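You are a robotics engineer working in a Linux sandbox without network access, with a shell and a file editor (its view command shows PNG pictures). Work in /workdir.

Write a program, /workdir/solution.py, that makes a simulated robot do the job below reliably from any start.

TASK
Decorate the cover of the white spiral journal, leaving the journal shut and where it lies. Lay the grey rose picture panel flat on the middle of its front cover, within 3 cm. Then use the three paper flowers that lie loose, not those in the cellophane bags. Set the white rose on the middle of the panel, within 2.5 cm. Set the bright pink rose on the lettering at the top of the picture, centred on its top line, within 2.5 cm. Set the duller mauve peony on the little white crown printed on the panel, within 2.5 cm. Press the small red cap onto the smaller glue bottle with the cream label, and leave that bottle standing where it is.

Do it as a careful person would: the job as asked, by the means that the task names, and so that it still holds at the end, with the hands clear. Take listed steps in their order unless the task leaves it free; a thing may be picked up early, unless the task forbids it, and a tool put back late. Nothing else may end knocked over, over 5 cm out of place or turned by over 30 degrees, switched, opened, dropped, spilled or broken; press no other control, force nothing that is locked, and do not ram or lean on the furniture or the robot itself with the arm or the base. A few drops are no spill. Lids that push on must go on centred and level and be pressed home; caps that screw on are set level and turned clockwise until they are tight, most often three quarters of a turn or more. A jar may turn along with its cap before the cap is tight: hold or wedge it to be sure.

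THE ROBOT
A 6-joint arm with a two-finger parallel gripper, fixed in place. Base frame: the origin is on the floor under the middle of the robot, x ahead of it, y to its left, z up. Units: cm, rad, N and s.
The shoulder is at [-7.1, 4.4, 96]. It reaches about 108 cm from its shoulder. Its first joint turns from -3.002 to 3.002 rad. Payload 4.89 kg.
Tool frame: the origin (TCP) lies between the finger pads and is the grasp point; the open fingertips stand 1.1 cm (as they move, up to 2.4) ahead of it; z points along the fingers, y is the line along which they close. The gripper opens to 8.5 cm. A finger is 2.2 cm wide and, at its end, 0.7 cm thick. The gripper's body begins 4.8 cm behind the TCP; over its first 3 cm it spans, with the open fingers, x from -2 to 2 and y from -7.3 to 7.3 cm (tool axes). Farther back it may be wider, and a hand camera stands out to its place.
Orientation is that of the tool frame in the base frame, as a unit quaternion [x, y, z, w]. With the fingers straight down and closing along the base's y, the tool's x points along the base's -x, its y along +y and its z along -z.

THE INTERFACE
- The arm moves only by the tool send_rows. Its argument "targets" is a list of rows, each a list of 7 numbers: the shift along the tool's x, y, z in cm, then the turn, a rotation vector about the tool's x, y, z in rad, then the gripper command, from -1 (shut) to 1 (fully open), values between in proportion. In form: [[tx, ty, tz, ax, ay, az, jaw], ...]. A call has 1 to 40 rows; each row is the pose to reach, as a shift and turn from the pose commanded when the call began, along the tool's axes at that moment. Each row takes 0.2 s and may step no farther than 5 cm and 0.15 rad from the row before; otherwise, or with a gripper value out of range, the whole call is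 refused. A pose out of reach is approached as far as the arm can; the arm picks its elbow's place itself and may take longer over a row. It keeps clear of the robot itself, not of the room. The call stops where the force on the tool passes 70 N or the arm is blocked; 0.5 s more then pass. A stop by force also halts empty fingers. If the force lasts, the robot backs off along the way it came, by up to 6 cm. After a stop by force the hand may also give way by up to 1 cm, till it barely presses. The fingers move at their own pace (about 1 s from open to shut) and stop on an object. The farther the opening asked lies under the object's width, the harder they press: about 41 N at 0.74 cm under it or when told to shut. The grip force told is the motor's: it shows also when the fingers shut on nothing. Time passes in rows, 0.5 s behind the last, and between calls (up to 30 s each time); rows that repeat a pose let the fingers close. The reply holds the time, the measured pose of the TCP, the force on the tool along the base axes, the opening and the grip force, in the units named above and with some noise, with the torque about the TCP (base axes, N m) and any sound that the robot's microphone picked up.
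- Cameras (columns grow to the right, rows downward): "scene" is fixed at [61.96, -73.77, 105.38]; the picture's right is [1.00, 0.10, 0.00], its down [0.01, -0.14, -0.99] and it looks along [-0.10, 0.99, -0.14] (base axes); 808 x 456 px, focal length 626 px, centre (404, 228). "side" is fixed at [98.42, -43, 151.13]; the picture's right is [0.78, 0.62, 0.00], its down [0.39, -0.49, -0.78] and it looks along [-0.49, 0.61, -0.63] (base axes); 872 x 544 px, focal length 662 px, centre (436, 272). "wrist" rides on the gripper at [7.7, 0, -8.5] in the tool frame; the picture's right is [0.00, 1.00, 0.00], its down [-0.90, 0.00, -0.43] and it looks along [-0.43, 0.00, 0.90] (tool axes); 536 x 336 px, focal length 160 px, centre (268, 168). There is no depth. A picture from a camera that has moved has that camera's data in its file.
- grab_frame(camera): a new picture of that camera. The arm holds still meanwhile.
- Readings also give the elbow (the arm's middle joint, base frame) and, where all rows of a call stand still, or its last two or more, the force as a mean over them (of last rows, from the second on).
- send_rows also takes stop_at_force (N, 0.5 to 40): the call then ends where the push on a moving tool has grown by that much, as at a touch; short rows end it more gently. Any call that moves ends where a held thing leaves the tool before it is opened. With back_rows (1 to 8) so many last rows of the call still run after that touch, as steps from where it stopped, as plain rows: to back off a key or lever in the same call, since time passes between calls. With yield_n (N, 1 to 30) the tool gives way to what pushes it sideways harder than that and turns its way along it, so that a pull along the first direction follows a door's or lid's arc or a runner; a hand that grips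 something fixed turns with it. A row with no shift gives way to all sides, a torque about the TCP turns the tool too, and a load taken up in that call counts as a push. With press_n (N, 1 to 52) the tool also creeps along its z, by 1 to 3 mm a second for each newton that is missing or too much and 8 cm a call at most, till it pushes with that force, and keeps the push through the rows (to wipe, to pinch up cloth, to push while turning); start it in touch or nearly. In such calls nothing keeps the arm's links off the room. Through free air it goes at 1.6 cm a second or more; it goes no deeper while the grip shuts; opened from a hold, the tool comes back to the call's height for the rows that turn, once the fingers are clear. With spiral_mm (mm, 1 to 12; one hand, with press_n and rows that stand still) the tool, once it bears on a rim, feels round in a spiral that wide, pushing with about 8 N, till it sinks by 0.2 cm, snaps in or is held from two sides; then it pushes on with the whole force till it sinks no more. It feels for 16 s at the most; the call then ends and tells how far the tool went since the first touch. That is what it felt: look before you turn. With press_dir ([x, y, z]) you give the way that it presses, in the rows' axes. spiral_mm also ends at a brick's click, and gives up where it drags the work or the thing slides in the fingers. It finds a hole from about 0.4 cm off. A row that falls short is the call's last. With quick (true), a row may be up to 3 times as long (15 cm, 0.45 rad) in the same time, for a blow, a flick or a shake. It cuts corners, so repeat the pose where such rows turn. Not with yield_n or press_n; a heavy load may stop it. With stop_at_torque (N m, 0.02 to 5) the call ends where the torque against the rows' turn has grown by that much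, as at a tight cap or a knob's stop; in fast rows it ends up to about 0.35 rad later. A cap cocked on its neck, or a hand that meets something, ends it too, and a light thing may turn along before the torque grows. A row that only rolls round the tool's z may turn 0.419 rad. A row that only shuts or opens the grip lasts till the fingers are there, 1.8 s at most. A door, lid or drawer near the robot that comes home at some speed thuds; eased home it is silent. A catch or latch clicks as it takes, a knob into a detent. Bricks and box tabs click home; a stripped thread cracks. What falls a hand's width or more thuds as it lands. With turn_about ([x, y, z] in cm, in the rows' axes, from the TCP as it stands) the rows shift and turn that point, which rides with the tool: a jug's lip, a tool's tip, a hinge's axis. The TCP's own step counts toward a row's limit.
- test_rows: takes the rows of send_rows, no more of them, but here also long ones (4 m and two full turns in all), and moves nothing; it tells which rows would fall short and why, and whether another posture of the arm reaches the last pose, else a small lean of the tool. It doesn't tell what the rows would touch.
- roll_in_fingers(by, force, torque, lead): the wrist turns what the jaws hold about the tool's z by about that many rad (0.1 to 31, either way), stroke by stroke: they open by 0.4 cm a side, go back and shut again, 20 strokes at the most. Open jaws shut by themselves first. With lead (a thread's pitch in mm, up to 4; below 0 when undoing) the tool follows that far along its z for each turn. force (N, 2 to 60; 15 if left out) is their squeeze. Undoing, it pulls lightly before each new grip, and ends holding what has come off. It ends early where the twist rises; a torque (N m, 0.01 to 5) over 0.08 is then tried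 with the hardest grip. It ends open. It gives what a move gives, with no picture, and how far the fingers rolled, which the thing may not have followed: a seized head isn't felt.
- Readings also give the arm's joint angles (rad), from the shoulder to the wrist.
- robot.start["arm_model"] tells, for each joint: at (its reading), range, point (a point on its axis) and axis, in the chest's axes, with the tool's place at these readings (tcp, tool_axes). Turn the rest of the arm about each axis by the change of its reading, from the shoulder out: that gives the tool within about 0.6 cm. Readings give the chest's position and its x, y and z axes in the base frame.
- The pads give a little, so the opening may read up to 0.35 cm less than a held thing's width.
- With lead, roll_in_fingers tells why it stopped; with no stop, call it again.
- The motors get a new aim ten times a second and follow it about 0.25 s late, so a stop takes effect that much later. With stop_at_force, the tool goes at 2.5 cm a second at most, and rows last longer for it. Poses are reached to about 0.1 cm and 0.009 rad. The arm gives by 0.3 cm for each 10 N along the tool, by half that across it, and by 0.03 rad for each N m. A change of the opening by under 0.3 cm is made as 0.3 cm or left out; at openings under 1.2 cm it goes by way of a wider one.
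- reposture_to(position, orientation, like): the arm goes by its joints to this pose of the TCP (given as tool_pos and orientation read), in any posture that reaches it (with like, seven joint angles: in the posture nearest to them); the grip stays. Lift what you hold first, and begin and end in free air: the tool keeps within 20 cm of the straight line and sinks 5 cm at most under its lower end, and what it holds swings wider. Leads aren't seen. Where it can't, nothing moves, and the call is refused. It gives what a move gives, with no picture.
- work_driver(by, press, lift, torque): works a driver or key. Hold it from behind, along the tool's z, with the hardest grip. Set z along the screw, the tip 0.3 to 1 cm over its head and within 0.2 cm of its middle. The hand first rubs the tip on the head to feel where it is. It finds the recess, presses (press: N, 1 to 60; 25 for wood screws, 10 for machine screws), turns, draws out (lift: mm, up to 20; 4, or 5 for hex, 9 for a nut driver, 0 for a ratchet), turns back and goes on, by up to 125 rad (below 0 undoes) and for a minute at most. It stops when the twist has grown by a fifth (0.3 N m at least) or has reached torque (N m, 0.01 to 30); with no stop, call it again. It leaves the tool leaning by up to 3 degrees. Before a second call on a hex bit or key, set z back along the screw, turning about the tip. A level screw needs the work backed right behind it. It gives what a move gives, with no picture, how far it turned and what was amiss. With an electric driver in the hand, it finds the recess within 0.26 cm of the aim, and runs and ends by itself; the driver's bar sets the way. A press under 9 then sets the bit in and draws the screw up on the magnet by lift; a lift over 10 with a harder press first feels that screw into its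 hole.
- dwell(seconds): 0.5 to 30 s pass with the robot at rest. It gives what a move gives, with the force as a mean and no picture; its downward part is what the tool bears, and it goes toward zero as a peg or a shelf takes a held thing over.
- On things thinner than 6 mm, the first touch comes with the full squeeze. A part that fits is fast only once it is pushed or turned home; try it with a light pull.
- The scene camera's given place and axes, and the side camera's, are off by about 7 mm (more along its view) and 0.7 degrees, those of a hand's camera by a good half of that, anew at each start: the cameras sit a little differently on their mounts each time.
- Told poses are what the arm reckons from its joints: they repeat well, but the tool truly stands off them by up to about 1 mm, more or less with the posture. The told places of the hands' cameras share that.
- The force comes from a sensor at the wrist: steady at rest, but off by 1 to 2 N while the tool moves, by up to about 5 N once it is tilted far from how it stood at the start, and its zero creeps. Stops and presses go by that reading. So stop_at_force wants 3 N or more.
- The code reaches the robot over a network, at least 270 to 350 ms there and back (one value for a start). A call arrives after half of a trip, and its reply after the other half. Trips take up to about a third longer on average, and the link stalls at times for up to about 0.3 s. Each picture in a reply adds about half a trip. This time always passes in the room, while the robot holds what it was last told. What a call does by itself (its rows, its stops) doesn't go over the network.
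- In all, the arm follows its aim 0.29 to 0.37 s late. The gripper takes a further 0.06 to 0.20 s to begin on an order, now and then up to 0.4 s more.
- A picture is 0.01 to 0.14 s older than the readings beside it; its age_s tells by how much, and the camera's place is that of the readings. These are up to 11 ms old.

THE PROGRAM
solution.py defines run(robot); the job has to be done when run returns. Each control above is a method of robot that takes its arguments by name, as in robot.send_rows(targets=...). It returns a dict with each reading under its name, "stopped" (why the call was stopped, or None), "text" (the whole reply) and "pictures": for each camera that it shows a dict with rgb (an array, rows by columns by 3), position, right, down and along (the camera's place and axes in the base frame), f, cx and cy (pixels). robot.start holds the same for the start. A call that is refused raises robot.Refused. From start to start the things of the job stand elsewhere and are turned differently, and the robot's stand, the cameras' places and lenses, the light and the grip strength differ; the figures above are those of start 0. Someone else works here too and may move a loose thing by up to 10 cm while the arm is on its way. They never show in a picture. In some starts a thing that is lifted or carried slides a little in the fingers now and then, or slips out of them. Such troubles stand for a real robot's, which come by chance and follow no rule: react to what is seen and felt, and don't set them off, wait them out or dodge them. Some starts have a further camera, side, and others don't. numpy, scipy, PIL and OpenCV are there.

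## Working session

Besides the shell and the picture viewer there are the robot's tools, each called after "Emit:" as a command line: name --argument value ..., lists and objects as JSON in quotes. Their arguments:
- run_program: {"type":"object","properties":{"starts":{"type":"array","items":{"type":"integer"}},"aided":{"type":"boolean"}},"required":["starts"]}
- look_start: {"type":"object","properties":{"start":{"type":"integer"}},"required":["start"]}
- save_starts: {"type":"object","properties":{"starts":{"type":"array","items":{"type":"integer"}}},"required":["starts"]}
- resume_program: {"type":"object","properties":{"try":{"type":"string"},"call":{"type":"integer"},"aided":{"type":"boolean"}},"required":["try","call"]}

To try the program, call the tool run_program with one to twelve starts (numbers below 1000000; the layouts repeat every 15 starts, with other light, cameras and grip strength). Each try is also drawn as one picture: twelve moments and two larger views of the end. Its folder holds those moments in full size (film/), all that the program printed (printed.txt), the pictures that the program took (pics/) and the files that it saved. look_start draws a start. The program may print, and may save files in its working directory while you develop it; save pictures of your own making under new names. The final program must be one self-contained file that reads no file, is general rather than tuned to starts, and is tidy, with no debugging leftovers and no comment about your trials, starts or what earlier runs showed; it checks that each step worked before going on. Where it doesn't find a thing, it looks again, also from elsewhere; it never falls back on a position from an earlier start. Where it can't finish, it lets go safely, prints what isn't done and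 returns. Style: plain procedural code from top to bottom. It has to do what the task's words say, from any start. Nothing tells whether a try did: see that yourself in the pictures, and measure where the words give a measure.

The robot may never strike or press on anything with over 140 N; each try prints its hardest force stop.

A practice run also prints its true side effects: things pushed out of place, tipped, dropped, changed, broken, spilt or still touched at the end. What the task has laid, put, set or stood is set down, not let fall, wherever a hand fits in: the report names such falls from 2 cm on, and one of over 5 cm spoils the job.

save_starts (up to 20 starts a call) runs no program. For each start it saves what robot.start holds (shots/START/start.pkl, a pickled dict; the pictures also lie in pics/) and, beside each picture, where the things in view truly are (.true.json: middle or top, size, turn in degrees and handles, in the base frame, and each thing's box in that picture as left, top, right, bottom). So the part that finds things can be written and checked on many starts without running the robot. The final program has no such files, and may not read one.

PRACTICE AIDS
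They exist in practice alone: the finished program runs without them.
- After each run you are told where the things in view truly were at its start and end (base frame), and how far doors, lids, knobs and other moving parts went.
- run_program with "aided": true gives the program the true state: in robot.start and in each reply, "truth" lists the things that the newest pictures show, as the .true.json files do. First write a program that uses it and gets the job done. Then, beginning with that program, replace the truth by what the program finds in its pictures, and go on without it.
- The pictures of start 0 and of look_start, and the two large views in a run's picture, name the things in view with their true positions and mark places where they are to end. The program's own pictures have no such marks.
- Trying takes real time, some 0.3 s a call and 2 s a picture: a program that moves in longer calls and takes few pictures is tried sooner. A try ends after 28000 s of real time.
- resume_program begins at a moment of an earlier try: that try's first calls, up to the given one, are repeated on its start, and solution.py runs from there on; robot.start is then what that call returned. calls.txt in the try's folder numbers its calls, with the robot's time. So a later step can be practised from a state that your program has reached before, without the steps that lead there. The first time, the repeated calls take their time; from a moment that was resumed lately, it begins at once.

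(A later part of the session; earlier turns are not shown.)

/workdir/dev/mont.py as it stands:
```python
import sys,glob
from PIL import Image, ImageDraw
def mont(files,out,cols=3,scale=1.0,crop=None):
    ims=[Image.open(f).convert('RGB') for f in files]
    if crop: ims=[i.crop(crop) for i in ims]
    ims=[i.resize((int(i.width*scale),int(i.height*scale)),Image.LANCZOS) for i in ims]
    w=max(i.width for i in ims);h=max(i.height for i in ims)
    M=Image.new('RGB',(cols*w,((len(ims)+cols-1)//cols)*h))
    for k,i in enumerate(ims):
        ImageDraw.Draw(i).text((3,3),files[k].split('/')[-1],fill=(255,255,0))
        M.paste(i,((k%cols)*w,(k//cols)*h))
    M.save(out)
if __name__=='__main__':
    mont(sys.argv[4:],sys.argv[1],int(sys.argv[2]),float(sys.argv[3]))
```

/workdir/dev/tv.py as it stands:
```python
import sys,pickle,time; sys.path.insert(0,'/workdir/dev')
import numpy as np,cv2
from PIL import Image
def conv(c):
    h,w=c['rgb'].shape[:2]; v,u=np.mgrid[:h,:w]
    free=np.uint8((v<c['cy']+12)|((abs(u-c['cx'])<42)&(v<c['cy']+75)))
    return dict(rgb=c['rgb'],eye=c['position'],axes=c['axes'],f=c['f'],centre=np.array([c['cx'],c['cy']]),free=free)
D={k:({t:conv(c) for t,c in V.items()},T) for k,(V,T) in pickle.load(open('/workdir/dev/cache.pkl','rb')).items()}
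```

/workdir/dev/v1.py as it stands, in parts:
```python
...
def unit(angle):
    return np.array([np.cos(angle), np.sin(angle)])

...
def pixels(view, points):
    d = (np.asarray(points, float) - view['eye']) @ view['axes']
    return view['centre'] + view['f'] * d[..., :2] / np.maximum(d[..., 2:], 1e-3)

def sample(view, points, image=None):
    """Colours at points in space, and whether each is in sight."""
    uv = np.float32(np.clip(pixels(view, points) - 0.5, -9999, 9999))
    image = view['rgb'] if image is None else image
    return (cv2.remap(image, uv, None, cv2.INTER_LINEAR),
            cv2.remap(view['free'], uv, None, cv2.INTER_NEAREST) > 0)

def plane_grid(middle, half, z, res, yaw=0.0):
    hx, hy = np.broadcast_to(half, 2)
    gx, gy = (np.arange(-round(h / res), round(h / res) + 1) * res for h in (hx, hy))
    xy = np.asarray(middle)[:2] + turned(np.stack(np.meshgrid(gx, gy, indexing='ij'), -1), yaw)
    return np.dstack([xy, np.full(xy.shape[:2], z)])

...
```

View /workdir/view/a.png

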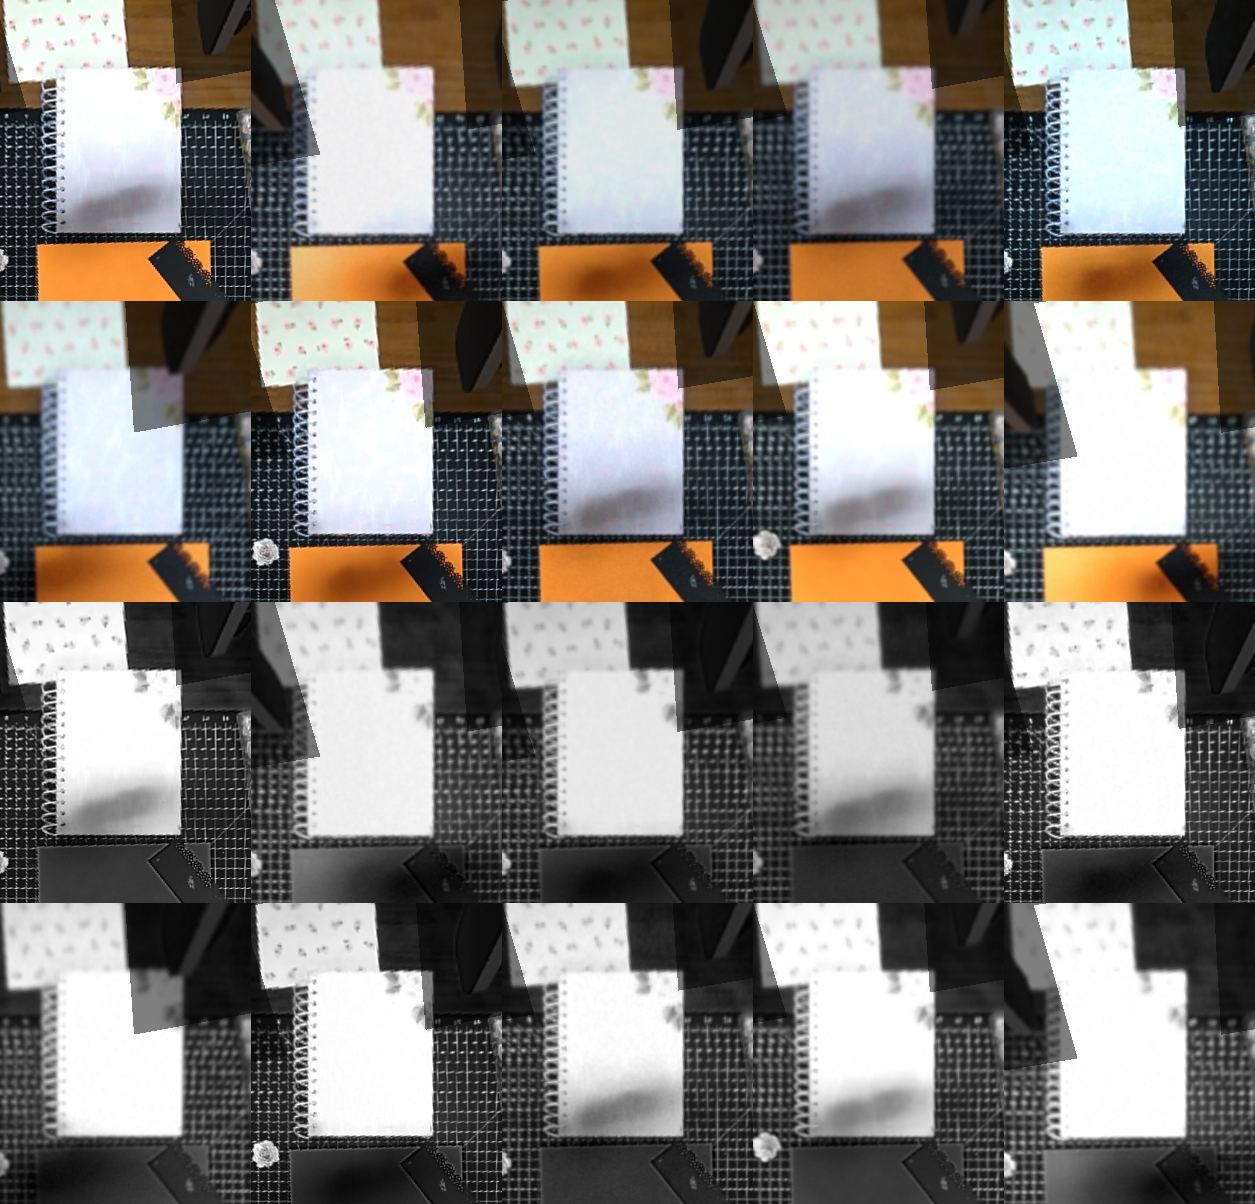

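```bash
cd /workdir/dev && cat > v2.py <<'E'
from v1 import *
from scipy import ndimage
def fit_circle(points):
    sol = np.linalg.lstsq(np.c_[2 * points, np.ones(len(points))], (points ** 2).sum(1), rcond=None)[0]
    return sol[:2], np.sqrt(max(sol[2] + sol[:2] @ sol[:2], 0))

def find_flowers(view, z, middle, reach, clear=True):
    res = 0.1
    grid = plane_grid(middle, reach + 3, z, res)
    image, seen = sample(view, grid)
    image = np.float32(image)
    blue = cv2.GaussianBlur(image[..., 2], (0, 0), 0.22 / res)
    dark = cv2.erode(cv2.GaussianBlur(image[..., 2], (0, 0), 0.1 / res), np.ones((5, 5)))
    blob = cv2.GaussianBlur(blue, (0, 0), 0.7 / res) - cv2.GaussianBlur(blue, (0, 0), 1.6 / res)
    peaks = (blob == cv2.dilate(blob, np.ones((15, 15)))) & (blob > 8)
    peaks &= cv2.erode(np.uint8(seen), np.ones((41, 41)), borderValue=0) > 0
    rays = unit(np.arange(32) * np.pi / 16).T
    radii = np.arange(0.6, 2.5, 0.05)
    def at(a, xy): return ndimage.map_coordinates(a, np.moveaxis((xy - grid[0, 0, :2]) / res, -1, 0), order=1, mode='nearest')
    found = []
    for c in grid[peaks][:, :2]:
        for _ in range(3):
            core = c + rays[:, None] * np.array([0.3, 0.6, 0.9])[:, None]
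            inside = np.median(at(blue, core))
            around = np.percentile(at(blue, c + 2.3 * rays), 35)
            profile = at(blue, c + rays[:, None] * radii[:, None]) < (inside + around) / 2
            edge = radii[np.argmax(profile & np.roll(profile, -6, 1), 1)]
            good = profile[:, -10:].any(1) & (edge > 0.9) & (edge < 2.2)
            if good.sum() < 10: break
            rim = c + rays * edge[:, None]
            for tol in (0.45, 0.3, 0.25):
                c, r = fit_circle(rim[good])
                good = abs(np.linalg.norm(rim - c, axis=1) - r) < tol
                if good.sum() < 8: break
        else:
            core = c + rays[:, None] * np.array([0.3, 0.6, 0.9])[:, None]
            colour = np.array([at(image[..., k], core).mean() for k in range(3)])
            ring = np.sort(at(dark, c + (r + 0.6) * rays)) / colour[2]
            found.append(dict(xy=c, r=r, round=good.mean(), ring=ring[16], colour=colour, tex=at(image[...,1],core).std()/colour[1]))
    return found
E
cat > t2.py <<'E'
from tv import *; from v2 import *
import json,glob
R=[]
for k,(V,T) in D.items():
    G=dict(W=np.array(T['full-blown white paper rose']['centre'][:2]),P=np.array(T['full-blown pink paper rose']['centre'][:2]),M=np.array(T['paper peony']['centre'][:2])+[0,1.9])
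    for tag,v in V.items():
        F=find_flowers(v,76.2,v['eye'],24)
        for f in F:
            f['lab']='-'; f['k']=k; f['tag']=tag; f['d']=np.linalg.norm(f['xy']-v['eye'][:2])/(v['eye'][2]-76); f['e']=np.zeros(2)
            for n,g in G.items():
                if np.linalg.norm(g-f['xy'])<1: f['lab']=n; f['e']=f['xy']-g
            R.append(f)
        for n,g in G.items():
            if sample(v,plane_grid(g,2,76.2,1))[1].all() and np.abs(g-v['eye'][:2]).max()<22 and not any(f['lab']==n for f in F): print('missed',k,tag,n)
pickle.dump(R,open('fl.pkl','wb'))
def show(f):
    c=f['colour']; print(f['lab'],f['k'],f['tag'],np.round(f['xy'],1),'e',np.round(f['e'],2),'r %.2f round %.2f ring %.2f tex %.2f d %.2f'%(f['r'],f['round'],f['ring'],f['tex'],f['d']),c.round(),'rg %.2f bg %.2f'%(c[0]/c[1],c[2]/c[1]))
for lab in 'WPM':
    A=np.array([[f['r'],f['round'],f['ring'],f['tex'],f['colour'][0]/f['colour'][1],f['colour'][2]/f['colour'][1],f['colour'][2],np.hypot(*f['e'])] for f in R if f['lab']==lab])
    print(lab,len(A)); print(np.percentile(A,[0,5,50,95,100],axis=0).round(2))
print(sum(f['lab']=='-' for f in R))
for f in R:
    if f['lab']=='-' and 1.1<f['r']<2 and f['round']>.5 and f['ring']<.6: show(f)
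E
time python3 t2.py
```

```text
W 35
[[1.6100e+00 8.1000e-01 1.1000e-01 5.0000e-02 9.3000e-01 9.9000e-01
  1.3392e+02 7.0000e-02]
 [1.6200e+00 8.1000e-01 1.3000e-01 7.0000e-02 9.6000e-01 1.0000e+00
  1.4589e+02 7.0000e-02]
 [1.7100e+00 8.4000e-01 2.3000e-01 1.0000e-01 1.0200e+00 1.0200e+00
  1.8002e+02 2.3000e-01]
 [1.7800e+00 1.0000e+00 3.3000e-01 1.8000e-01 1.0400e+00 1.0600e+00
  2.1932e+02 4.1000e-01]
 [1.8200e+00 1.0000e+00 3.5000e-01 2.0000e-01 1.0500e+00 1.0700e+00
  2.2167e+02 5.0000e-01]]
P 35
[[1.5900e+00 7.8000e-01 1.4000e-01 9.0000e-02 1.1900e+00 1.1000e+00
  1.0951e+02 1.0000e-01]
 [1.6000e+00 8.0000e-01 1.5000e-01 1.0000e-01 1.2200e+00 1.1100e+00
  1.1655e+02 2.1000e-01]
 [1.6800e+00 8.1000e-01 2.4000e-01 1.6000e-01 1.3000e+00 1.1500e+00
  1.4980e+02 2.9000e-01]
 [1.7700e+00 1.0000e+00 3.9000e-01 2.8000e-01 1.3700e+00 1.2000e+00
  1.8662e+02 4.1000e-01]
 [1.7800e+00 1.0000e+00 4.3000e-01 3.0000e-01 1.4000e+00 1.2100e+00
  1.9954e+02 4.6000e-01]]
M 31
[[1.4200e+00 8.8000e-01 1.0000e-01 6.0000e-02 1.0500e+00 1.0300e+00
  9.8850e+01 3.0000e-02]
 [1.4500e+00 9.4000e-01 1.1000e-01 6.0000e-02 1.0700e+00 1.0500e+00
  1.1516e+02 5.0000e-02]
 [1.5000e+00 1.0000e+00 2.0000e-01 1.4000e-01 1.1400e+00 1.0800e+00
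  1.4388e+02 1.1000e-01]
 [1.5400e+00 1.0000e+00 4.2000e-01 3.0000e-01 1.2100e+00 1.1300e+00
  1.7292e+02 2.3000e-01]
 [1.5700e+00 1.0000e+00 4.7000e-01 3.4000e-01 1.2500e+00 1.1300e+00
  1.8248e+02 2.9000e-01]]
1096
- 2 near [ 30.6 -18. ] e [0. 0.] r 1.80 round 0.56 ring 0.15 tex 0.17 d 0.48 [216. 211. 203.] rg 1.02 bg 0.96
- 2 near [ 30.7 -16.7] e [0. 0.] r 1.95 round 0.78 ring 0.16 tex 0.11 d 0.44 [214. 210. 203.] rg 1.02 bg 0.97
- 2 near2 [23.6 46.8] e [0. 0.] r 1.49 round 0.53 ring 0.42 tex 0.25 d 0.67 [197. 178. 179.] rg 1.11 bg 1.01
- 2 edge [15.8 38.5] e [0. 0.] r 1.11 round 0.62 ring 0.08 tex 0.10 d 0.48 [77. 77. 77.] rg 1.01 bg 1.01
- 2 edge [19.7 31.3] e [0. 0.] r 1.59 round 0.53 ring 0.58 tex 0.22 d 0.67 [99. 85. 71.] rg 1.15 bg 0.83
- 2 edge [23. 55.] e [0. 0.] r 1.29 round 0.59 ring 0.37 tex 0.27 d 0.10 [183. 167. 168.] rg 1.09 bg 1.00
- 2 edge [23.2 47.7] e [0. 0.] r 1.37 round 0.56 ring 0.45 tex 0.28 d 0.15 [179. 162. 163.] rg 1.10 bg 1.01
- 2 edge [33.3 47.6] e [0. 0.] r 1.38 round 0.56 ring 0.36 tex 0.17 d 0.39 [190. 174. 175.] rg 1.09 bg 1.00
- 2 cal2 [57.5 51.9] e [0. 0.] r 1.11 round 0.72 ring 0.33 tex 0.07 d 0.75 [60. 60. 58.] rg 1.00 bg 0.96
- 2 cal2 [78.1 12.4] e [0. 0.] r 1.27 round 0.75 ring 0.37 tex 0.02 d 1.05 [254. 192. 108.] rg 1.32 bg 0.56
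- 2 cal3 [57.8 51.9] e [0. 0.] r 1.22 round 0.72 ring 0.34 tex 0.07 d 0.98 [58. 57. 54.] rg 1.02 bg 0.95
- 2 cal3 [74.  43.3] e [0. 0.] r 1.15 round 0.53 ring 0.38 tex 0.21 d 0.58 [121. 124. 122.] rg 0.98 bg 0.99
- 2 cal3 [92.3 49.2] e [0. 0.] r 1.59 round 0.53 ring 0.27 tex 0.03 d 1.17 [129. 126. 125.] rg 1.02 bg 0.99
- 2 roses [64.6 55.8] e [0. 0.] r 1.30 round 0.72 ring 0.31 tex 0.10 d 1.05 [142. 131. 117.] rg 1.08 bg 0.89
- 2 roses [93.3 40.9] e [0. 0.] r 1.15 round 0.59 ring 0.37 tex 0.77 d 0.77 [40. 47. 51.] rg 0.86 bg 1.09
- 2 journal [86.3  0.3] e [0. 0.] r 1.51 round 0.84 ring 0.57 tex 0.07 d 0.68 [196. 202. 205.] rg 0.97 bg 1.01
- 2 journal [94.4  5.1] e [0. 0.] r 1.75 round 0.53 ring 0.43 tex 0.17 d 0.68 [175. 167. 168.] rg 1.05 bg 1.01
- 3 near [34.1 22. ] e [0. 0.] r 1.81 round 0.53 ring 0.15 tex 0.12 d 0.58 [158. 153. 144.] rg 1.03 bg 0.94
- 3 edge [13.5 48.3] e [0. 0.] r 1.73 round 0.81 ring 0.57 tex 0.04 d 0.30 [252. 251. 250.] rg 1.00 bg 1.00
- 3 edge [16.4 38.4] e [0. 0.] r 1.11 round 0.59 ring 0.12 tex 0.13 d 0.48 [101.  97.  92.] rg 1.05 bg 0.96
- 3 cal2 [74.2 15. ] e [0. 0.] r 1.16 round 0.53 ring 0.56 tex 0.36 d 0.89 [92. 93. 92.] rg 0.99 bg 0.99
- 3 cal2 [78.  45.3] e [0. 0.] r 1.19 round 0.59 ring 0.57 tex 0.39 d 0.89 [73. 83. 88.] rg 0.89 bg 1.07
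- 3 roses [63.  56.6] e [0. 0.] r 1.11 round 0.78 ring 0.36 tex 0.07 d 1.13 [50. 47. 45.] rg 1.06 bg 0.95
- 3 roses [84.1 17.6] e [0. 0.] r 1.52 round 0.53 ring 0.52 tex 0.18 d 0.82 [239. 181. 100.] rg 1.32 bg 0.55
- 3 journal [85.2 -2.6] e [0. 0.] r 1.84 round 0.53 ring 0.35 tex 0.08 d 0.77 [121. 125. 130.] rg 0.97 bg 1.04
- 3 journal [91.5  5.4] e [0. 0.] r 1.48 round 0.84 ring 0.57 tex 0.05 d 0.62 [185. 191. 197.] rg 0.97 bg 1.03
- 4 near2 [27.2 11.6] e [0. 0.] r 1.32 round 0.53 ring 0.35 tex 0.07 d 0.43 [76. 72. 68.] rg 1.06 bg 0.95
- 4 near2 [26.8 22.2] e [0. 0.] r 1.18 round 0.56 ring 0.43 tex 0.45 d 0.24 [109. 108. 107.] rg 1.00 bg 0.99
- 4 edge [14.2 47.5] e [0. 0.] r 1.64 round 0.84 ring 0.49 tex 0.06 d 0.31 [235. 233. 230.] rg 1.01 bg 0.99
- 4 edge [39.  49.5] e [0. 0.] r 1.39 round 0.53 ring 0.41 tex 0.11 d 0.55 [193. 181. 179.] rg 1.07 bg 0.99
- 4 edge [45.4 57.2] e [0. 0.] r 1.12 round 0.56 ring 0.57 tex 0.17 d 0.78 [179. 165. 165.] rg 1.08 bg 1.00
- 4 cal1 [68.6 56.2] e [0. 0.] r 1.35 round 0.69 ring 0.35 tex 0.08 d 0.66 [183. 176. 160.] rg 1.04 bg 0.91
- 4 cal2 [57.3 53. ] e [0. 0.] r 1.10 round 0.56 ring 0.07 tex 0.24 d 0.84 [202. 199. 192.] rg 1.02 bg 0.97
- 4 cal2 [83.  12.5] e [0. 0.] r 1.32 round 0.75 ring 0.45 tex 0.01 d 1.22 [232. 164.  82.] rg 1.41 bg 0.50
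- 4 cal3 [62.7 51.8] e [0. 0.] r 1.23 round 0.75 ring 0.30 tex 0.05 d 0.93 [51. 49. 47.] rg 1.04 bg 0.95
- 4 roses [69.4 55.9] e [0. 0.] r 1.35 round 0.69 ring 0.34 tex 0.09 d 1.03 [144. 134. 118.] rg 1.07 bg 0.88
- 4 roses [70.8 58. ] e [0. 0.] r 1.81 round 0.66 ring 0.45 tex 0.11 d 1.10 [148. 139. 123.] rg 1.07 bg 0.88
- 4 roses [84.  12.7] e [0. 0.] r 1.42 round 0.56 ring 0.39 tex 0.11 d 1.04 [234. 170.  89.] rg 1.37 bg 0.53
- 4 roses [98.  40.8] e [0. 0.] r 1.21 round 0.53 ring 0.40 tex 0.41 d 0.97 [49. 59. 63.] rg 0.83 bg 1.08
- 4 journal [91.1 40.7] e [0. 0.] r 1.13 round 0.62 ring 0.31 tex 0.42 d 0.75 [58. 70. 75.] rg 0.84 bg 1.07
- 4 journal [91.5  0.3] e [0. 0.] r 1.51 round 0.81 ring 0.56 tex 0.07 d 0.76 [160. 168. 171.] rg 0.95 bg 1.02
- 5 near [50.2  3.1] e [0. 0.] r 1.94 round 0.78 ring 0.45 tex 0.10 d 0.51 [184. 183. 179.] rg 1.01 bg 0.98
- 5 near [52.1  3.4] e [0. 0.] r 1.60 round 0.62 ring 0.38 tex 0.07 d 0.56 [182. 180. 177.] rg 1.01 bg 0.98
- 5 near2 [50.  -0.3] e [0. 0.] r 1.94 round 0.75 ring 0.28 tex 0.02 d 0.84 [188. 187. 183.] rg 1.01 bg 0.98
- 5 edge [15.9 38.3] e [0. 0.] r 1.13 round 0.56 ring 0.11 tex 0.13 d 0.48 [76. 72. 69.] rg 1.05 bg 0.95
- 5 edge [19.5 31.4] e [0. 0.] r 1.42 round 0.59 ring 0.59 tex 0.18 d 0.67 [93. 80. 65.] rg 1.17 bg 0.82
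- 5 panel [43.1 50.1] e [0. 0.] r 1.65 round 0.53 ring 0.47 tex 0.15 d 0.32 [177. 159. 160.] rg 1.11 bg 1.01
- 5 cal2 [57.5 51.8] e [0. 0.] r 1.19 round 0.72 ring 0.31 tex 0.05 d 0.80 [57. 53. 51.] rg 1.07 bg 0.96
- 5 cal2 [78.2 12.5] e [0. 0.] r 1.34 round 0.66 ring 0.55 tex 0.03 d 1.07 [247. 176.  93.] rg 1.40 bg 0.53
- 5 cal3 [57.9 51.8] e [0. 0.] r 1.29 round 0.72 ring 0.38 tex 0.05 d 1.03 [56. 50. 47.] rg 1.12 bg 0.93
- 5 cal3 [92.3 49.3] e [0. 0.] r 1.57 round 0.56 ring 0.28 tex 0.03 d 1.20 [115. 112. 112.] rg 1.03 bg 1.00
- 5 roses [64.7 55.8] e [0. 0.] r 1.35 round 0.72 ring 0.34 tex 0.08 d 1.12 [134. 121. 107.] rg 1.10 bg 0.88
- 5 roses [93.2 40.7] e [0. 0.] r 1.16 round 0.56 ring 0.49 tex 0.28 d 0.79 [46. 54. 61.] rg 0.84 bg 1.12
- 5 journal [86.4  0.4] e [0. 0.] r 1.53 round 0.75 ring 0.58 tex 0.05 d 0.69 [154. 160. 165.] rg 0.96 bg 1.04
- 5 journal [94.3  5. ] e [0. 0.] r 1.84 round 0.66 ring 0.49 tex 0.11 d 0.69 [133. 129. 134.] rg 1.03 bg 1.04
- 7 near2 [27.3 21.7] e [0. 0.] r 1.13 round 0.53 ring 0.31 tex 0.22 d 0.23 [71. 73. 71.] rg 0.98 bg 0.97
- 7 near2 [27.5 25.2] e [0. 0.] r 1.11 round 0.75 ring 0.45 tex 0.11 d 0.20 [151. 129.  95.] rg 1.17 bg 0.74
- 7 near2 [30.6 11.4] e [0. 0.] r 1.94 round 0.53 ring 0.28 tex 0.09 d 0.40 [139. 147. 145.] rg 0.94 bg 0.98
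- 7 edge [14.1 47.7] e [0. 0.] r 1.71 round 0.84 ring 0.53 tex 0.05 d 0.31 [249. 248. 246.] rg 1.00 bg 0.99
- 7 edge [16.4 38.7] e [0. 0.] r 1.12 round 0.56 ring 0.10 tex 0.13 d 0.48 [87. 90. 87.] rg 0.97 bg 0.97
- 7 panel [45.4 51.3] e [0. 0.] r 1.37 round 0.56 ring 0.44 tex 0.22 d 0.36 [185. 181. 184.] rg 1.02 bg 1.02
- 7 cal1 [68.5 56.2] e [0. 0.] r 1.34 round 0.69 ring 0.38 tex 0.09 d 0.63 [178. 181. 170.] rg 0.98 bg 0.94
- 7 cal1 [69.9 58.4] e [0. 0.] r 1.84 round 0.66 ring 0.45 tex 0.11 d 0.73 [177. 180. 168.] rg 0.99 bg 0.94
- 7 cal2 [82.9 12.4] e [0. 0.] r 1.26 round 0.72 ring 0.40 tex 0.02 d 1.21 [243. 179.  93.] rg 1.36 bg 0.52
- 7 cal3 [62.6 51.7] e [0. 0.] r 1.20 round 0.75 ring 0.31 tex 0.06 d 0.92 [55. 58. 57.] rg 0.94 bg 0.98
- 7 roses [63.2 51.9] e [0. 0.] r 1.15 round 0.66 ring 0.37 tex 0.06 d 0.98 [42. 44. 42.] rg 0.95 bg 0.95
- 7 roses [69.4 55.8] e [0. 0.] r 1.31 round 0.72 ring 0.32 tex 0.10 d 0.99 [142. 139. 123.] rg 1.02 bg 0.89
- 7 roses [70.8 58. ] e [0. 0.] r 1.82 round 0.66 ring 0.42 tex 0.12 d 1.07 [145. 142. 128.] rg 1.02 bg 0.90
- 7 roses [83.6 12.7] e [0. 0.] r 1.23 round 0.72 ring 0.33 tex 0.03 d 1.04 [230. 173.  92.] rg 1.33 bg 0.53
- 7 roses [98. 41.] e [0. 0.] r 1.18 round 0.62 ring 0.36 tex 0.65 d 0.97 [42. 54. 62.] rg 0.78 bg 1.15
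- 7 journal [91.4  0.3] e [0. 0.] r 1.49 round 0.81 ring 0.55 tex 0.09 d 0.77 [168. 190. 200.] rg 0.89 bg 1.06
- 8 near [43.3 10.4] e [0. 0.] r 1.99 round 0.75 ring 0.30 tex 0.08 d 0.42 [177. 175. 170.] rg 1.01 bg 0.97
- 8 near [44.3 11.2] e [0. 0.] r 1.77 round 0.62 ring 0.34 tex 0.08 d 0.45 [176. 174. 170.] rg 1.01 bg 0.97
- 8 near2 [27.4 12.2] e [0. 0.] r 1.27 round 0.53 ring 0.42 tex 0.08 d 0.42 [66. 62. 59.] rg 1.06 bg 0.94
- 8 near2 [26.6 22.6] e [0. 0.] r 1.24 round 0.56 ring 0.49 tex 0.40 d 0.24 [107. 106. 105.] rg 1.01 bg 0.99
- 8 edge [14.4 47.3] e [0. 0.] r 1.55 round 0.78 ring 0.49 tex 0.05 d 0.32 [233. 231. 229.] rg 1.01 bg 0.99
- 8 edge [43.6 45.9] e [0. 0.] r 1.23 round 0.62 ring 0.54 tex 0.08 d 0.75 [193. 181. 181.] rg 1.07 bg 1.00
- 8 panel [56.9 56.8] e [0. 0.] r 1.15 round 0.62 ring 0.16 tex 0.17 d 0.84 [185. 182. 180.] rg 1.02 bg 0.99
- 8 cal1 [62.5 47.3] e [0. 0.] r 1.15 round 0.75 ring 0.50 tex 0.07 d 0.24 [58. 57. 55.] rg 1.03 bg 0.97
- 8 cal1 [68.7 51.3] e [0. 0.] r 1.38 round 0.69 ring 0.39 tex 0.08 d 0.51 [182. 173. 160.] rg 1.05 bg 0.93
- 8 cal2 [62.3 46.9] e [0. 0.] r 1.17 round 0.78 ring 0.37 tex 0.06 d 0.62 [61. 58. 56.] rg 1.05 bg 0.97
- 8 cal2 [83.   7.7] e [0. 0.] r 1.32 round 0.69 ring 0.49 tex 0.04 d 1.40 [251. 187. 101.] rg 1.34 bg 0.54
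- 8 cal3 [62.9 46.8] e [0. 0.] r 1.21 round 0.72 ring 0.33 tex 0.07 d 0.78 [61. 56. 53.] rg 1.08 bg 0.95
- 8 cal3 [90.6 35.4] e [0. 0.] r 1.28 round 0.56 ring 0.42 tex 0.47 d 0.91 [60. 71. 79.] rg 0.84 bg 1.11
- 8 roses [69.5 50.9] e [0. 0.] r 1.31 round 0.72 ring 0.34 tex 0.09 d 0.84 [157. 143. 125.] rg 1.10 bg 0.87
- 8 journal [79.4 38.6] e [0. 0.] r 1.32 round 0.53 ring 0.44 tex 0.13 d 0.62 [128. 130. 130.] rg 0.99 bg 1.00
- 8 journal [86.6 -2.4] e [0. 0.] r 1.86 round 0.56 ring 0.54 tex 0.11 d 0.81 [160. 154. 159.] rg 1.04 bg 1.04
- 9 near [44.9 -6.5] e [0. 0.] r 1.92 round 0.75 ring 0.20 tex 0.12 d 0.37 [193. 186. 174.] rg 1.03 bg 0.94
- 9 near2 [27.3 11.9] e [0. 0.] r 1.24 round 0.56 ring 0.28 tex 0.09 d 0.44 [74. 71. 66.] rg 1.05 bg 0.93
- 9 near2 [27.3 21.9] e [0. 0.] r 1.17 round 0.56 ring 0.27 tex 0.51 d 0.24 [87. 84. 81.] rg 1.03 bg 0.96
- 9 edge [14.8 47.4] e [0. 0.] r 1.59 round 0.81 ring 0.47 tex 0.16 d 0.32 [205. 199. 194.] rg 1.03 bg 0.97
- 9 edge [44.7 48.7] e [0. 0.] r 1.17 round 0.59 ring 0.46 tex 0.16 d 0.74 [185. 171. 168.] rg 1.08 bg 0.98
- 9 cal2 [83.  12.4] e [0. 0.] r 1.27 round 0.78 ring 0.35 tex 0.02 d 1.24 [254. 184.  92.] rg 1.38 bg 0.50
- 9 cal3 [62.7 51.7] e [0. 0.] r 1.16 round 0.75 ring 0.30 tex 0.07 d 0.94 [58. 56. 53.] rg 1.04 bg 0.94
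- 9 roses [69.5 55.8] e [0. 0.] r 1.32 round 0.72 ring 0.31 tex 0.10 d 1.05 [147. 133. 115.] rg 1.11 bg 0.87
- 9 roses [70.9 57.9] e [0. 0.] r 1.81 round 0.66 ring 0.43 tex 0.12 d 1.12 [150. 136. 118.] rg 1.10 bg 0.87
- 9 roses [83.7 12.6] e [0. 0.] r 1.28 round 0.75 ring 0.31 tex 0.03 d 1.07 [254. 186.  95.] rg 1.36 bg 0.51
- 9 journal [86.5  2.6] e [0. 0.] r 1.94 round 0.53 ring 0.58 tex 0.13 d 0.64 [159. 147. 148.] rg 1.08 bg 1.01
- 9 journal [91.5  0.2] e [0. 0.] r 1.50 round 0.84 ring 0.54 tex 0.09 d 0.78 [183. 188. 190.] rg 0.97 bg 1.01
- 9 journal [92.3  4.5] e [0. 0.] r 1.10 round 0.81 ring 0.56 tex 0.10 d 0.66 [169. 168. 166.] rg 1.00 bg 0.99
- 12 edge [13.5 47.3] e [0. 0.] r 1.69 round 0.78 ring 0.47 tex 0.10 d 0.33 [220. 216. 215.] rg 1.02 bg 0.99
- 12 edge [46.1 49.6] e [0. 0.] r 1.70 round 0.53 ring 0.57 tex 0.16 d 0.77 [180. 161. 163.] rg 1.12 bg 1.01
- 12 panel [43.3 57. ] e [0. 0.] r 1.13 round 0.56 ring 0.55 tex 0.20 d 0.25 [192. 173. 173.] rg 1.11 bg 1.00
- 12 panel [62.6 56.9] e [0. 0.] r 1.34 round 0.66 ring 0.47 tex 0.07 d 1.02 [160. 152. 140.] rg 1.06 bg 0.93
- 12 panel [62.3 59.9] e [0. 0.] r 1.24 round 0.53 ring 0.56 tex 0.08 d 1.02 [151. 138. 124.] rg 1.09 bg 0.90
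- 12 cal1 [37.9 24.5] e [0. 0.] r 1.52 round 0.69 ring 0.30 tex 0.10 d 1.13 [155. 141. 125.] rg 1.10 bg 0.89
- 12 cal2 [57.5 51.8] e [0. 0.] r 1.14 round 0.75 ring 0.32 tex 0.06 d 0.78 [57. 55. 52.] rg 1.04 bg 0.95
- 12 cal2 [78.7 18.6] e [0. 0.] r 1.21 round 0.62 ring 0.58 tex 0.31 d 0.92 [211. 152.  85.] rg 1.39 bg 0.56
- 12 cal2 [78.1 12.4] e [0. 0.] r 1.25 round 0.75 ring 0.49 tex 0.01 d 1.06 [253. 183.  99.] rg 1.38 bg 0.54
- 12 cal3 [57.9 51.9] e [0. 0.] r 1.25 round 0.72 ring 0.33 tex 0.07 d 0.99 [54. 51. 47.] rg 1.07 bg 0.93
- 12 cal3 [74.  43.4] e [0. 0.] r 1.12 round 0.59 ring 0.52 tex 0.19 d 0.58 [119. 121. 119.] rg 0.99 bg 0.99
- 12 cal3 [92.3 49.3] e [0. 0.] r 1.53 round 0.56 ring 0.28 tex 0.04 d 1.20 [118. 114. 114.] rg 1.04 bg 0.99
- 12 roses [64.6 55.8] e [0. 0.] r 1.31 round 0.72 ring 0.31 tex 0.09 d 1.10 [159. 145. 127.] rg 1.10 bg 0.88
- 12 roses [66.  57.9] e [0. 0.] r 1.79 round 0.66 ring 0.44 tex 0.11 d 1.16 [161. 147. 128.] rg 1.10 bg 0.88
- 12 journal [71.3 32.5] e [0. 0.] r 1.34 round 0.59 ring 0.49 tex 0.44 d 0.51 [84. 75. 66.] rg 1.11 bg 0.88
- 12 journal [86.3  0.3] e [0. 0.] r 1.52 round 0.75 ring 0.55 tex 0.07 d 0.68 [180. 186. 191.] rg 0.97 bg 1.03
- 12 journal [94.4  5.1] e [0. 0.] r 1.71 round 0.69 ring 0.42 tex 0.12 d 0.67 [167. 160. 164.] rg 1.04 bg 1.02
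- 13 near [46.6 10.6] e [0. 0.] r 1.97 round 0.78 ring 0.46 tex 0.06 d 0.49 [234. 229. 218.] rg 1.02 bg 0.95
- 13 near [48.1 11.6] e [0. 0.] r 1.61 round 0.62 ring 0.50 tex 0.11 d 0.53 [233. 230. 222.] rg 1.01 bg 0.97
- 13 near2 [46.5  7. ] e [0. 0.] r 1.98 round 0.69 ring 0.26 tex 0.08 d 0.62 [214. 211. 201.] rg 1.02 bg 0.95
- 13 near2 [47.9  4.9] e [0. 0.] r 1.57 round 0.56 ring 0.21 tex 0.18 d 0.69 [190. 188. 178.] rg 1.01 bg 0.95
- 13 edge [16.  38.8] e [0. 0.] r 1.14 round 0.62 ring 0.12 tex 0.08 d 0.48 [93. 92. 88.] rg 1.02 bg 0.97
- 13 edge [19.8 31.8] e [0. 0.] r 1.45 round 0.53 ring 0.59 tex 0.17 d 0.67 [113.  98.  81.] rg 1.15 bg 0.83
- 13 cal2 [57.5 51.8] e [0. 0.] r 1.18 round 0.72 ring 0.34 tex 0.05 d 0.80 [69. 67. 62.] rg 1.04 bg 0.93
- 13 cal2 [78.1 12.6] e [0. 0.] r 1.32 round 0.69 ring 0.49 tex 0.02 d 1.08 [254. 207. 114.] rg 1.23 bg 0.55
- 13 cal3 [57.9 51.8] e [0. 0.] r 1.26 round 0.72 ring 0.36 tex 0.06 d 1.02 [65. 61. 55.] rg 1.08 bg 0.91
- 13 cal3 [92.2 49.2] e [0. 0.] r 1.60 round 0.56 ring 0.29 tex 0.03 d 1.21 [135. 131. 127.] rg 1.03 bg 0.97
- 13 roses [64.7 55.8] e [0. 0.] r 1.33 round 0.72 ring 0.33 tex 0.09 d 1.11 [146. 134. 116.] rg 1.09 bg 0.86
- 13 journal [69.3 40.2] e [0. 0.] r 1.34 round 0.56 ring 0.33 tex 0.56 d 0.75 [57. 65. 67.] rg 0.87 bg 1.03
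- 13 journal [86.3  0.4] e [0. 0.] r 1.54 round 0.75 ring 0.57 tex 0.06 d 0.70 [203. 210. 208.] rg 0.97 bg 0.99
- 13 journal [94.3  5. ] e [0. 0.] r 1.86 round 0.66 ring 0.46 tex 0.10 d 0.70 [182. 175. 173.] rg 1.04 bg 0.99
- 14 near [41.9 19.8] e [0. 0.] r 1.96 round 0.75 ring 0.29 tex 0.05 d 0.59 [234. 230. 218.] rg 1.02 bg 0.95
- 14 near [43.2 22. ] e [0. 0.] r 1.51 round 0.53 ring 0.22 tex 0.09 d 0.66 [228. 225. 213.] rg 1.01 bg 0.95
- 14 near2 [26.9 11.5] e [0. 0.] r 1.53 round 0.53 ring 0.30 tex 0.07 d 0.45 [84. 81. 76.] rg 1.04 bg 0.94
- 14 edge [14.  48.4] e [0. 0.] r 1.66 round 0.88 ring 0.53 tex 0.02 d 0.31 [253. 252. 251.] rg 1.00 bg 0.99
- 14 edge [16.8 38.6] e [0. 0.] r 1.11 round 0.59 ring 0.13 tex 0.13 d 0.49 [89. 87. 84.] rg 1.02 bg 0.96
- 14 edge [19.8 31.2] e [0. 0.] r 1.77 round 0.56 ring 0.51 tex 0.21 d 0.70 [130. 107.  78.] rg 1.22 bg 0.73
- 14 cal1 [41.9 18.2] e [0. 0.] r 1.47 round 0.69 ring 0.16 tex 0.06 d 1.22 [158. 147. 125.] rg 1.08 bg 0.85
- 14 cal2 [74.1 15.2] e [0. 0.] r 1.15 round 0.56 ring 0.54 tex 0.31 d 0.90 [ 98. 100.  94.] rg 0.98 bg 0.94
- 14 cal3 [90.2 45.2] e [0. 0.] r 1.16 round 0.59 ring 0.42 tex 0.44 d 1.05 [62. 74. 78.] rg 0.84 bg 1.05
- 14 roses [63.2 56.4] e [0. 0.] r 1.10 round 0.75 ring 0.40 tex 0.07 d 1.16 [59. 57. 53.] rg 1.03 bg 0.92
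- 14 roses [84.1 17.5] e [0. 0.] r 1.50 round 0.56 ring 0.54 tex 0.15 d 0.85 [244. 192.  93.] rg 1.27 bg 0.48
- 14 journal [91.4  5.5] e [0. 0.] r 1.50 round 0.81 ring 0.58 tex 0.05 d 0.63 [204. 212. 211.] rg 0.96 bg 1.00
real	0m4.630s
user	0m4.409s
sys	0m0.369s
```

```bash
cd /workdir && python3 dev/mont.py view/a.png 2 1.4 runs/003_start0/pics/0{27,30,32,34}_wrist.png && for i in 27 30 32 34; do cat runs/003_start0/pics/0${i}_wrist.json | cut -c1-150; echo; done; cd dev && python3 - <<'E'
from tv import *; from v1 import *
ims=[]
for k,(V,T) in D.items():
    for name,tags in (('paper glue bottle',('near','near2')),('red nozzle cap',('near',))):
      for tag in tags:
        if name not in T: ims.append(np.zeros((150,150,3),np.uint8)); continue
        v=V[tag]; u=pixels(v,T[name]['centre'])
        s=75 if 'glue' in name else 30
        ims.append(cv2.resize(cv2.getRectSubPix(v['rgb'],(s,s),(float(u[0])-.5,float(u[1])-.5)),(150,150),interpolation=cv2.INTER_CUBIC))
Image.fromarray(np.vstack([np.hstack(ims[i::3]) for i in range(3)])).save('../view/b.png')
E
```

```text
{"position": [36.27, 0.06, 90.65], "right": [-0.0014, 1.0, 0.0009], "down": [0.9048, 0.0009, 0.426], "along": [0.426, 0.0013, -0.9048], "f": 159.6, "c

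{"position": [36.3, 0.11, 100.55], "right": [-0.0017, 1.0, -0.0003], "down": [0.9028, 0.0017, 0.4301], "along": [0.4301, 0.0005, -0.9028], "f": 159.6,

{"position": [27.06, 12.88, 100.49], "right": [-0.0002, 1.0, 0.0027], "down": [0.9024, -0.001, 0.4311], "along": [0.4311, 0.0025, -0.9024], "f": 159.6

{"position": [27.0, 12.88, 96.57], "right": [-0.0002, 1.0, 0.0027], "down": [0.9025, -0.0009, 0.4307], "along": [0.4307, 0.0026, -0.9025], "f": 159.6,
```

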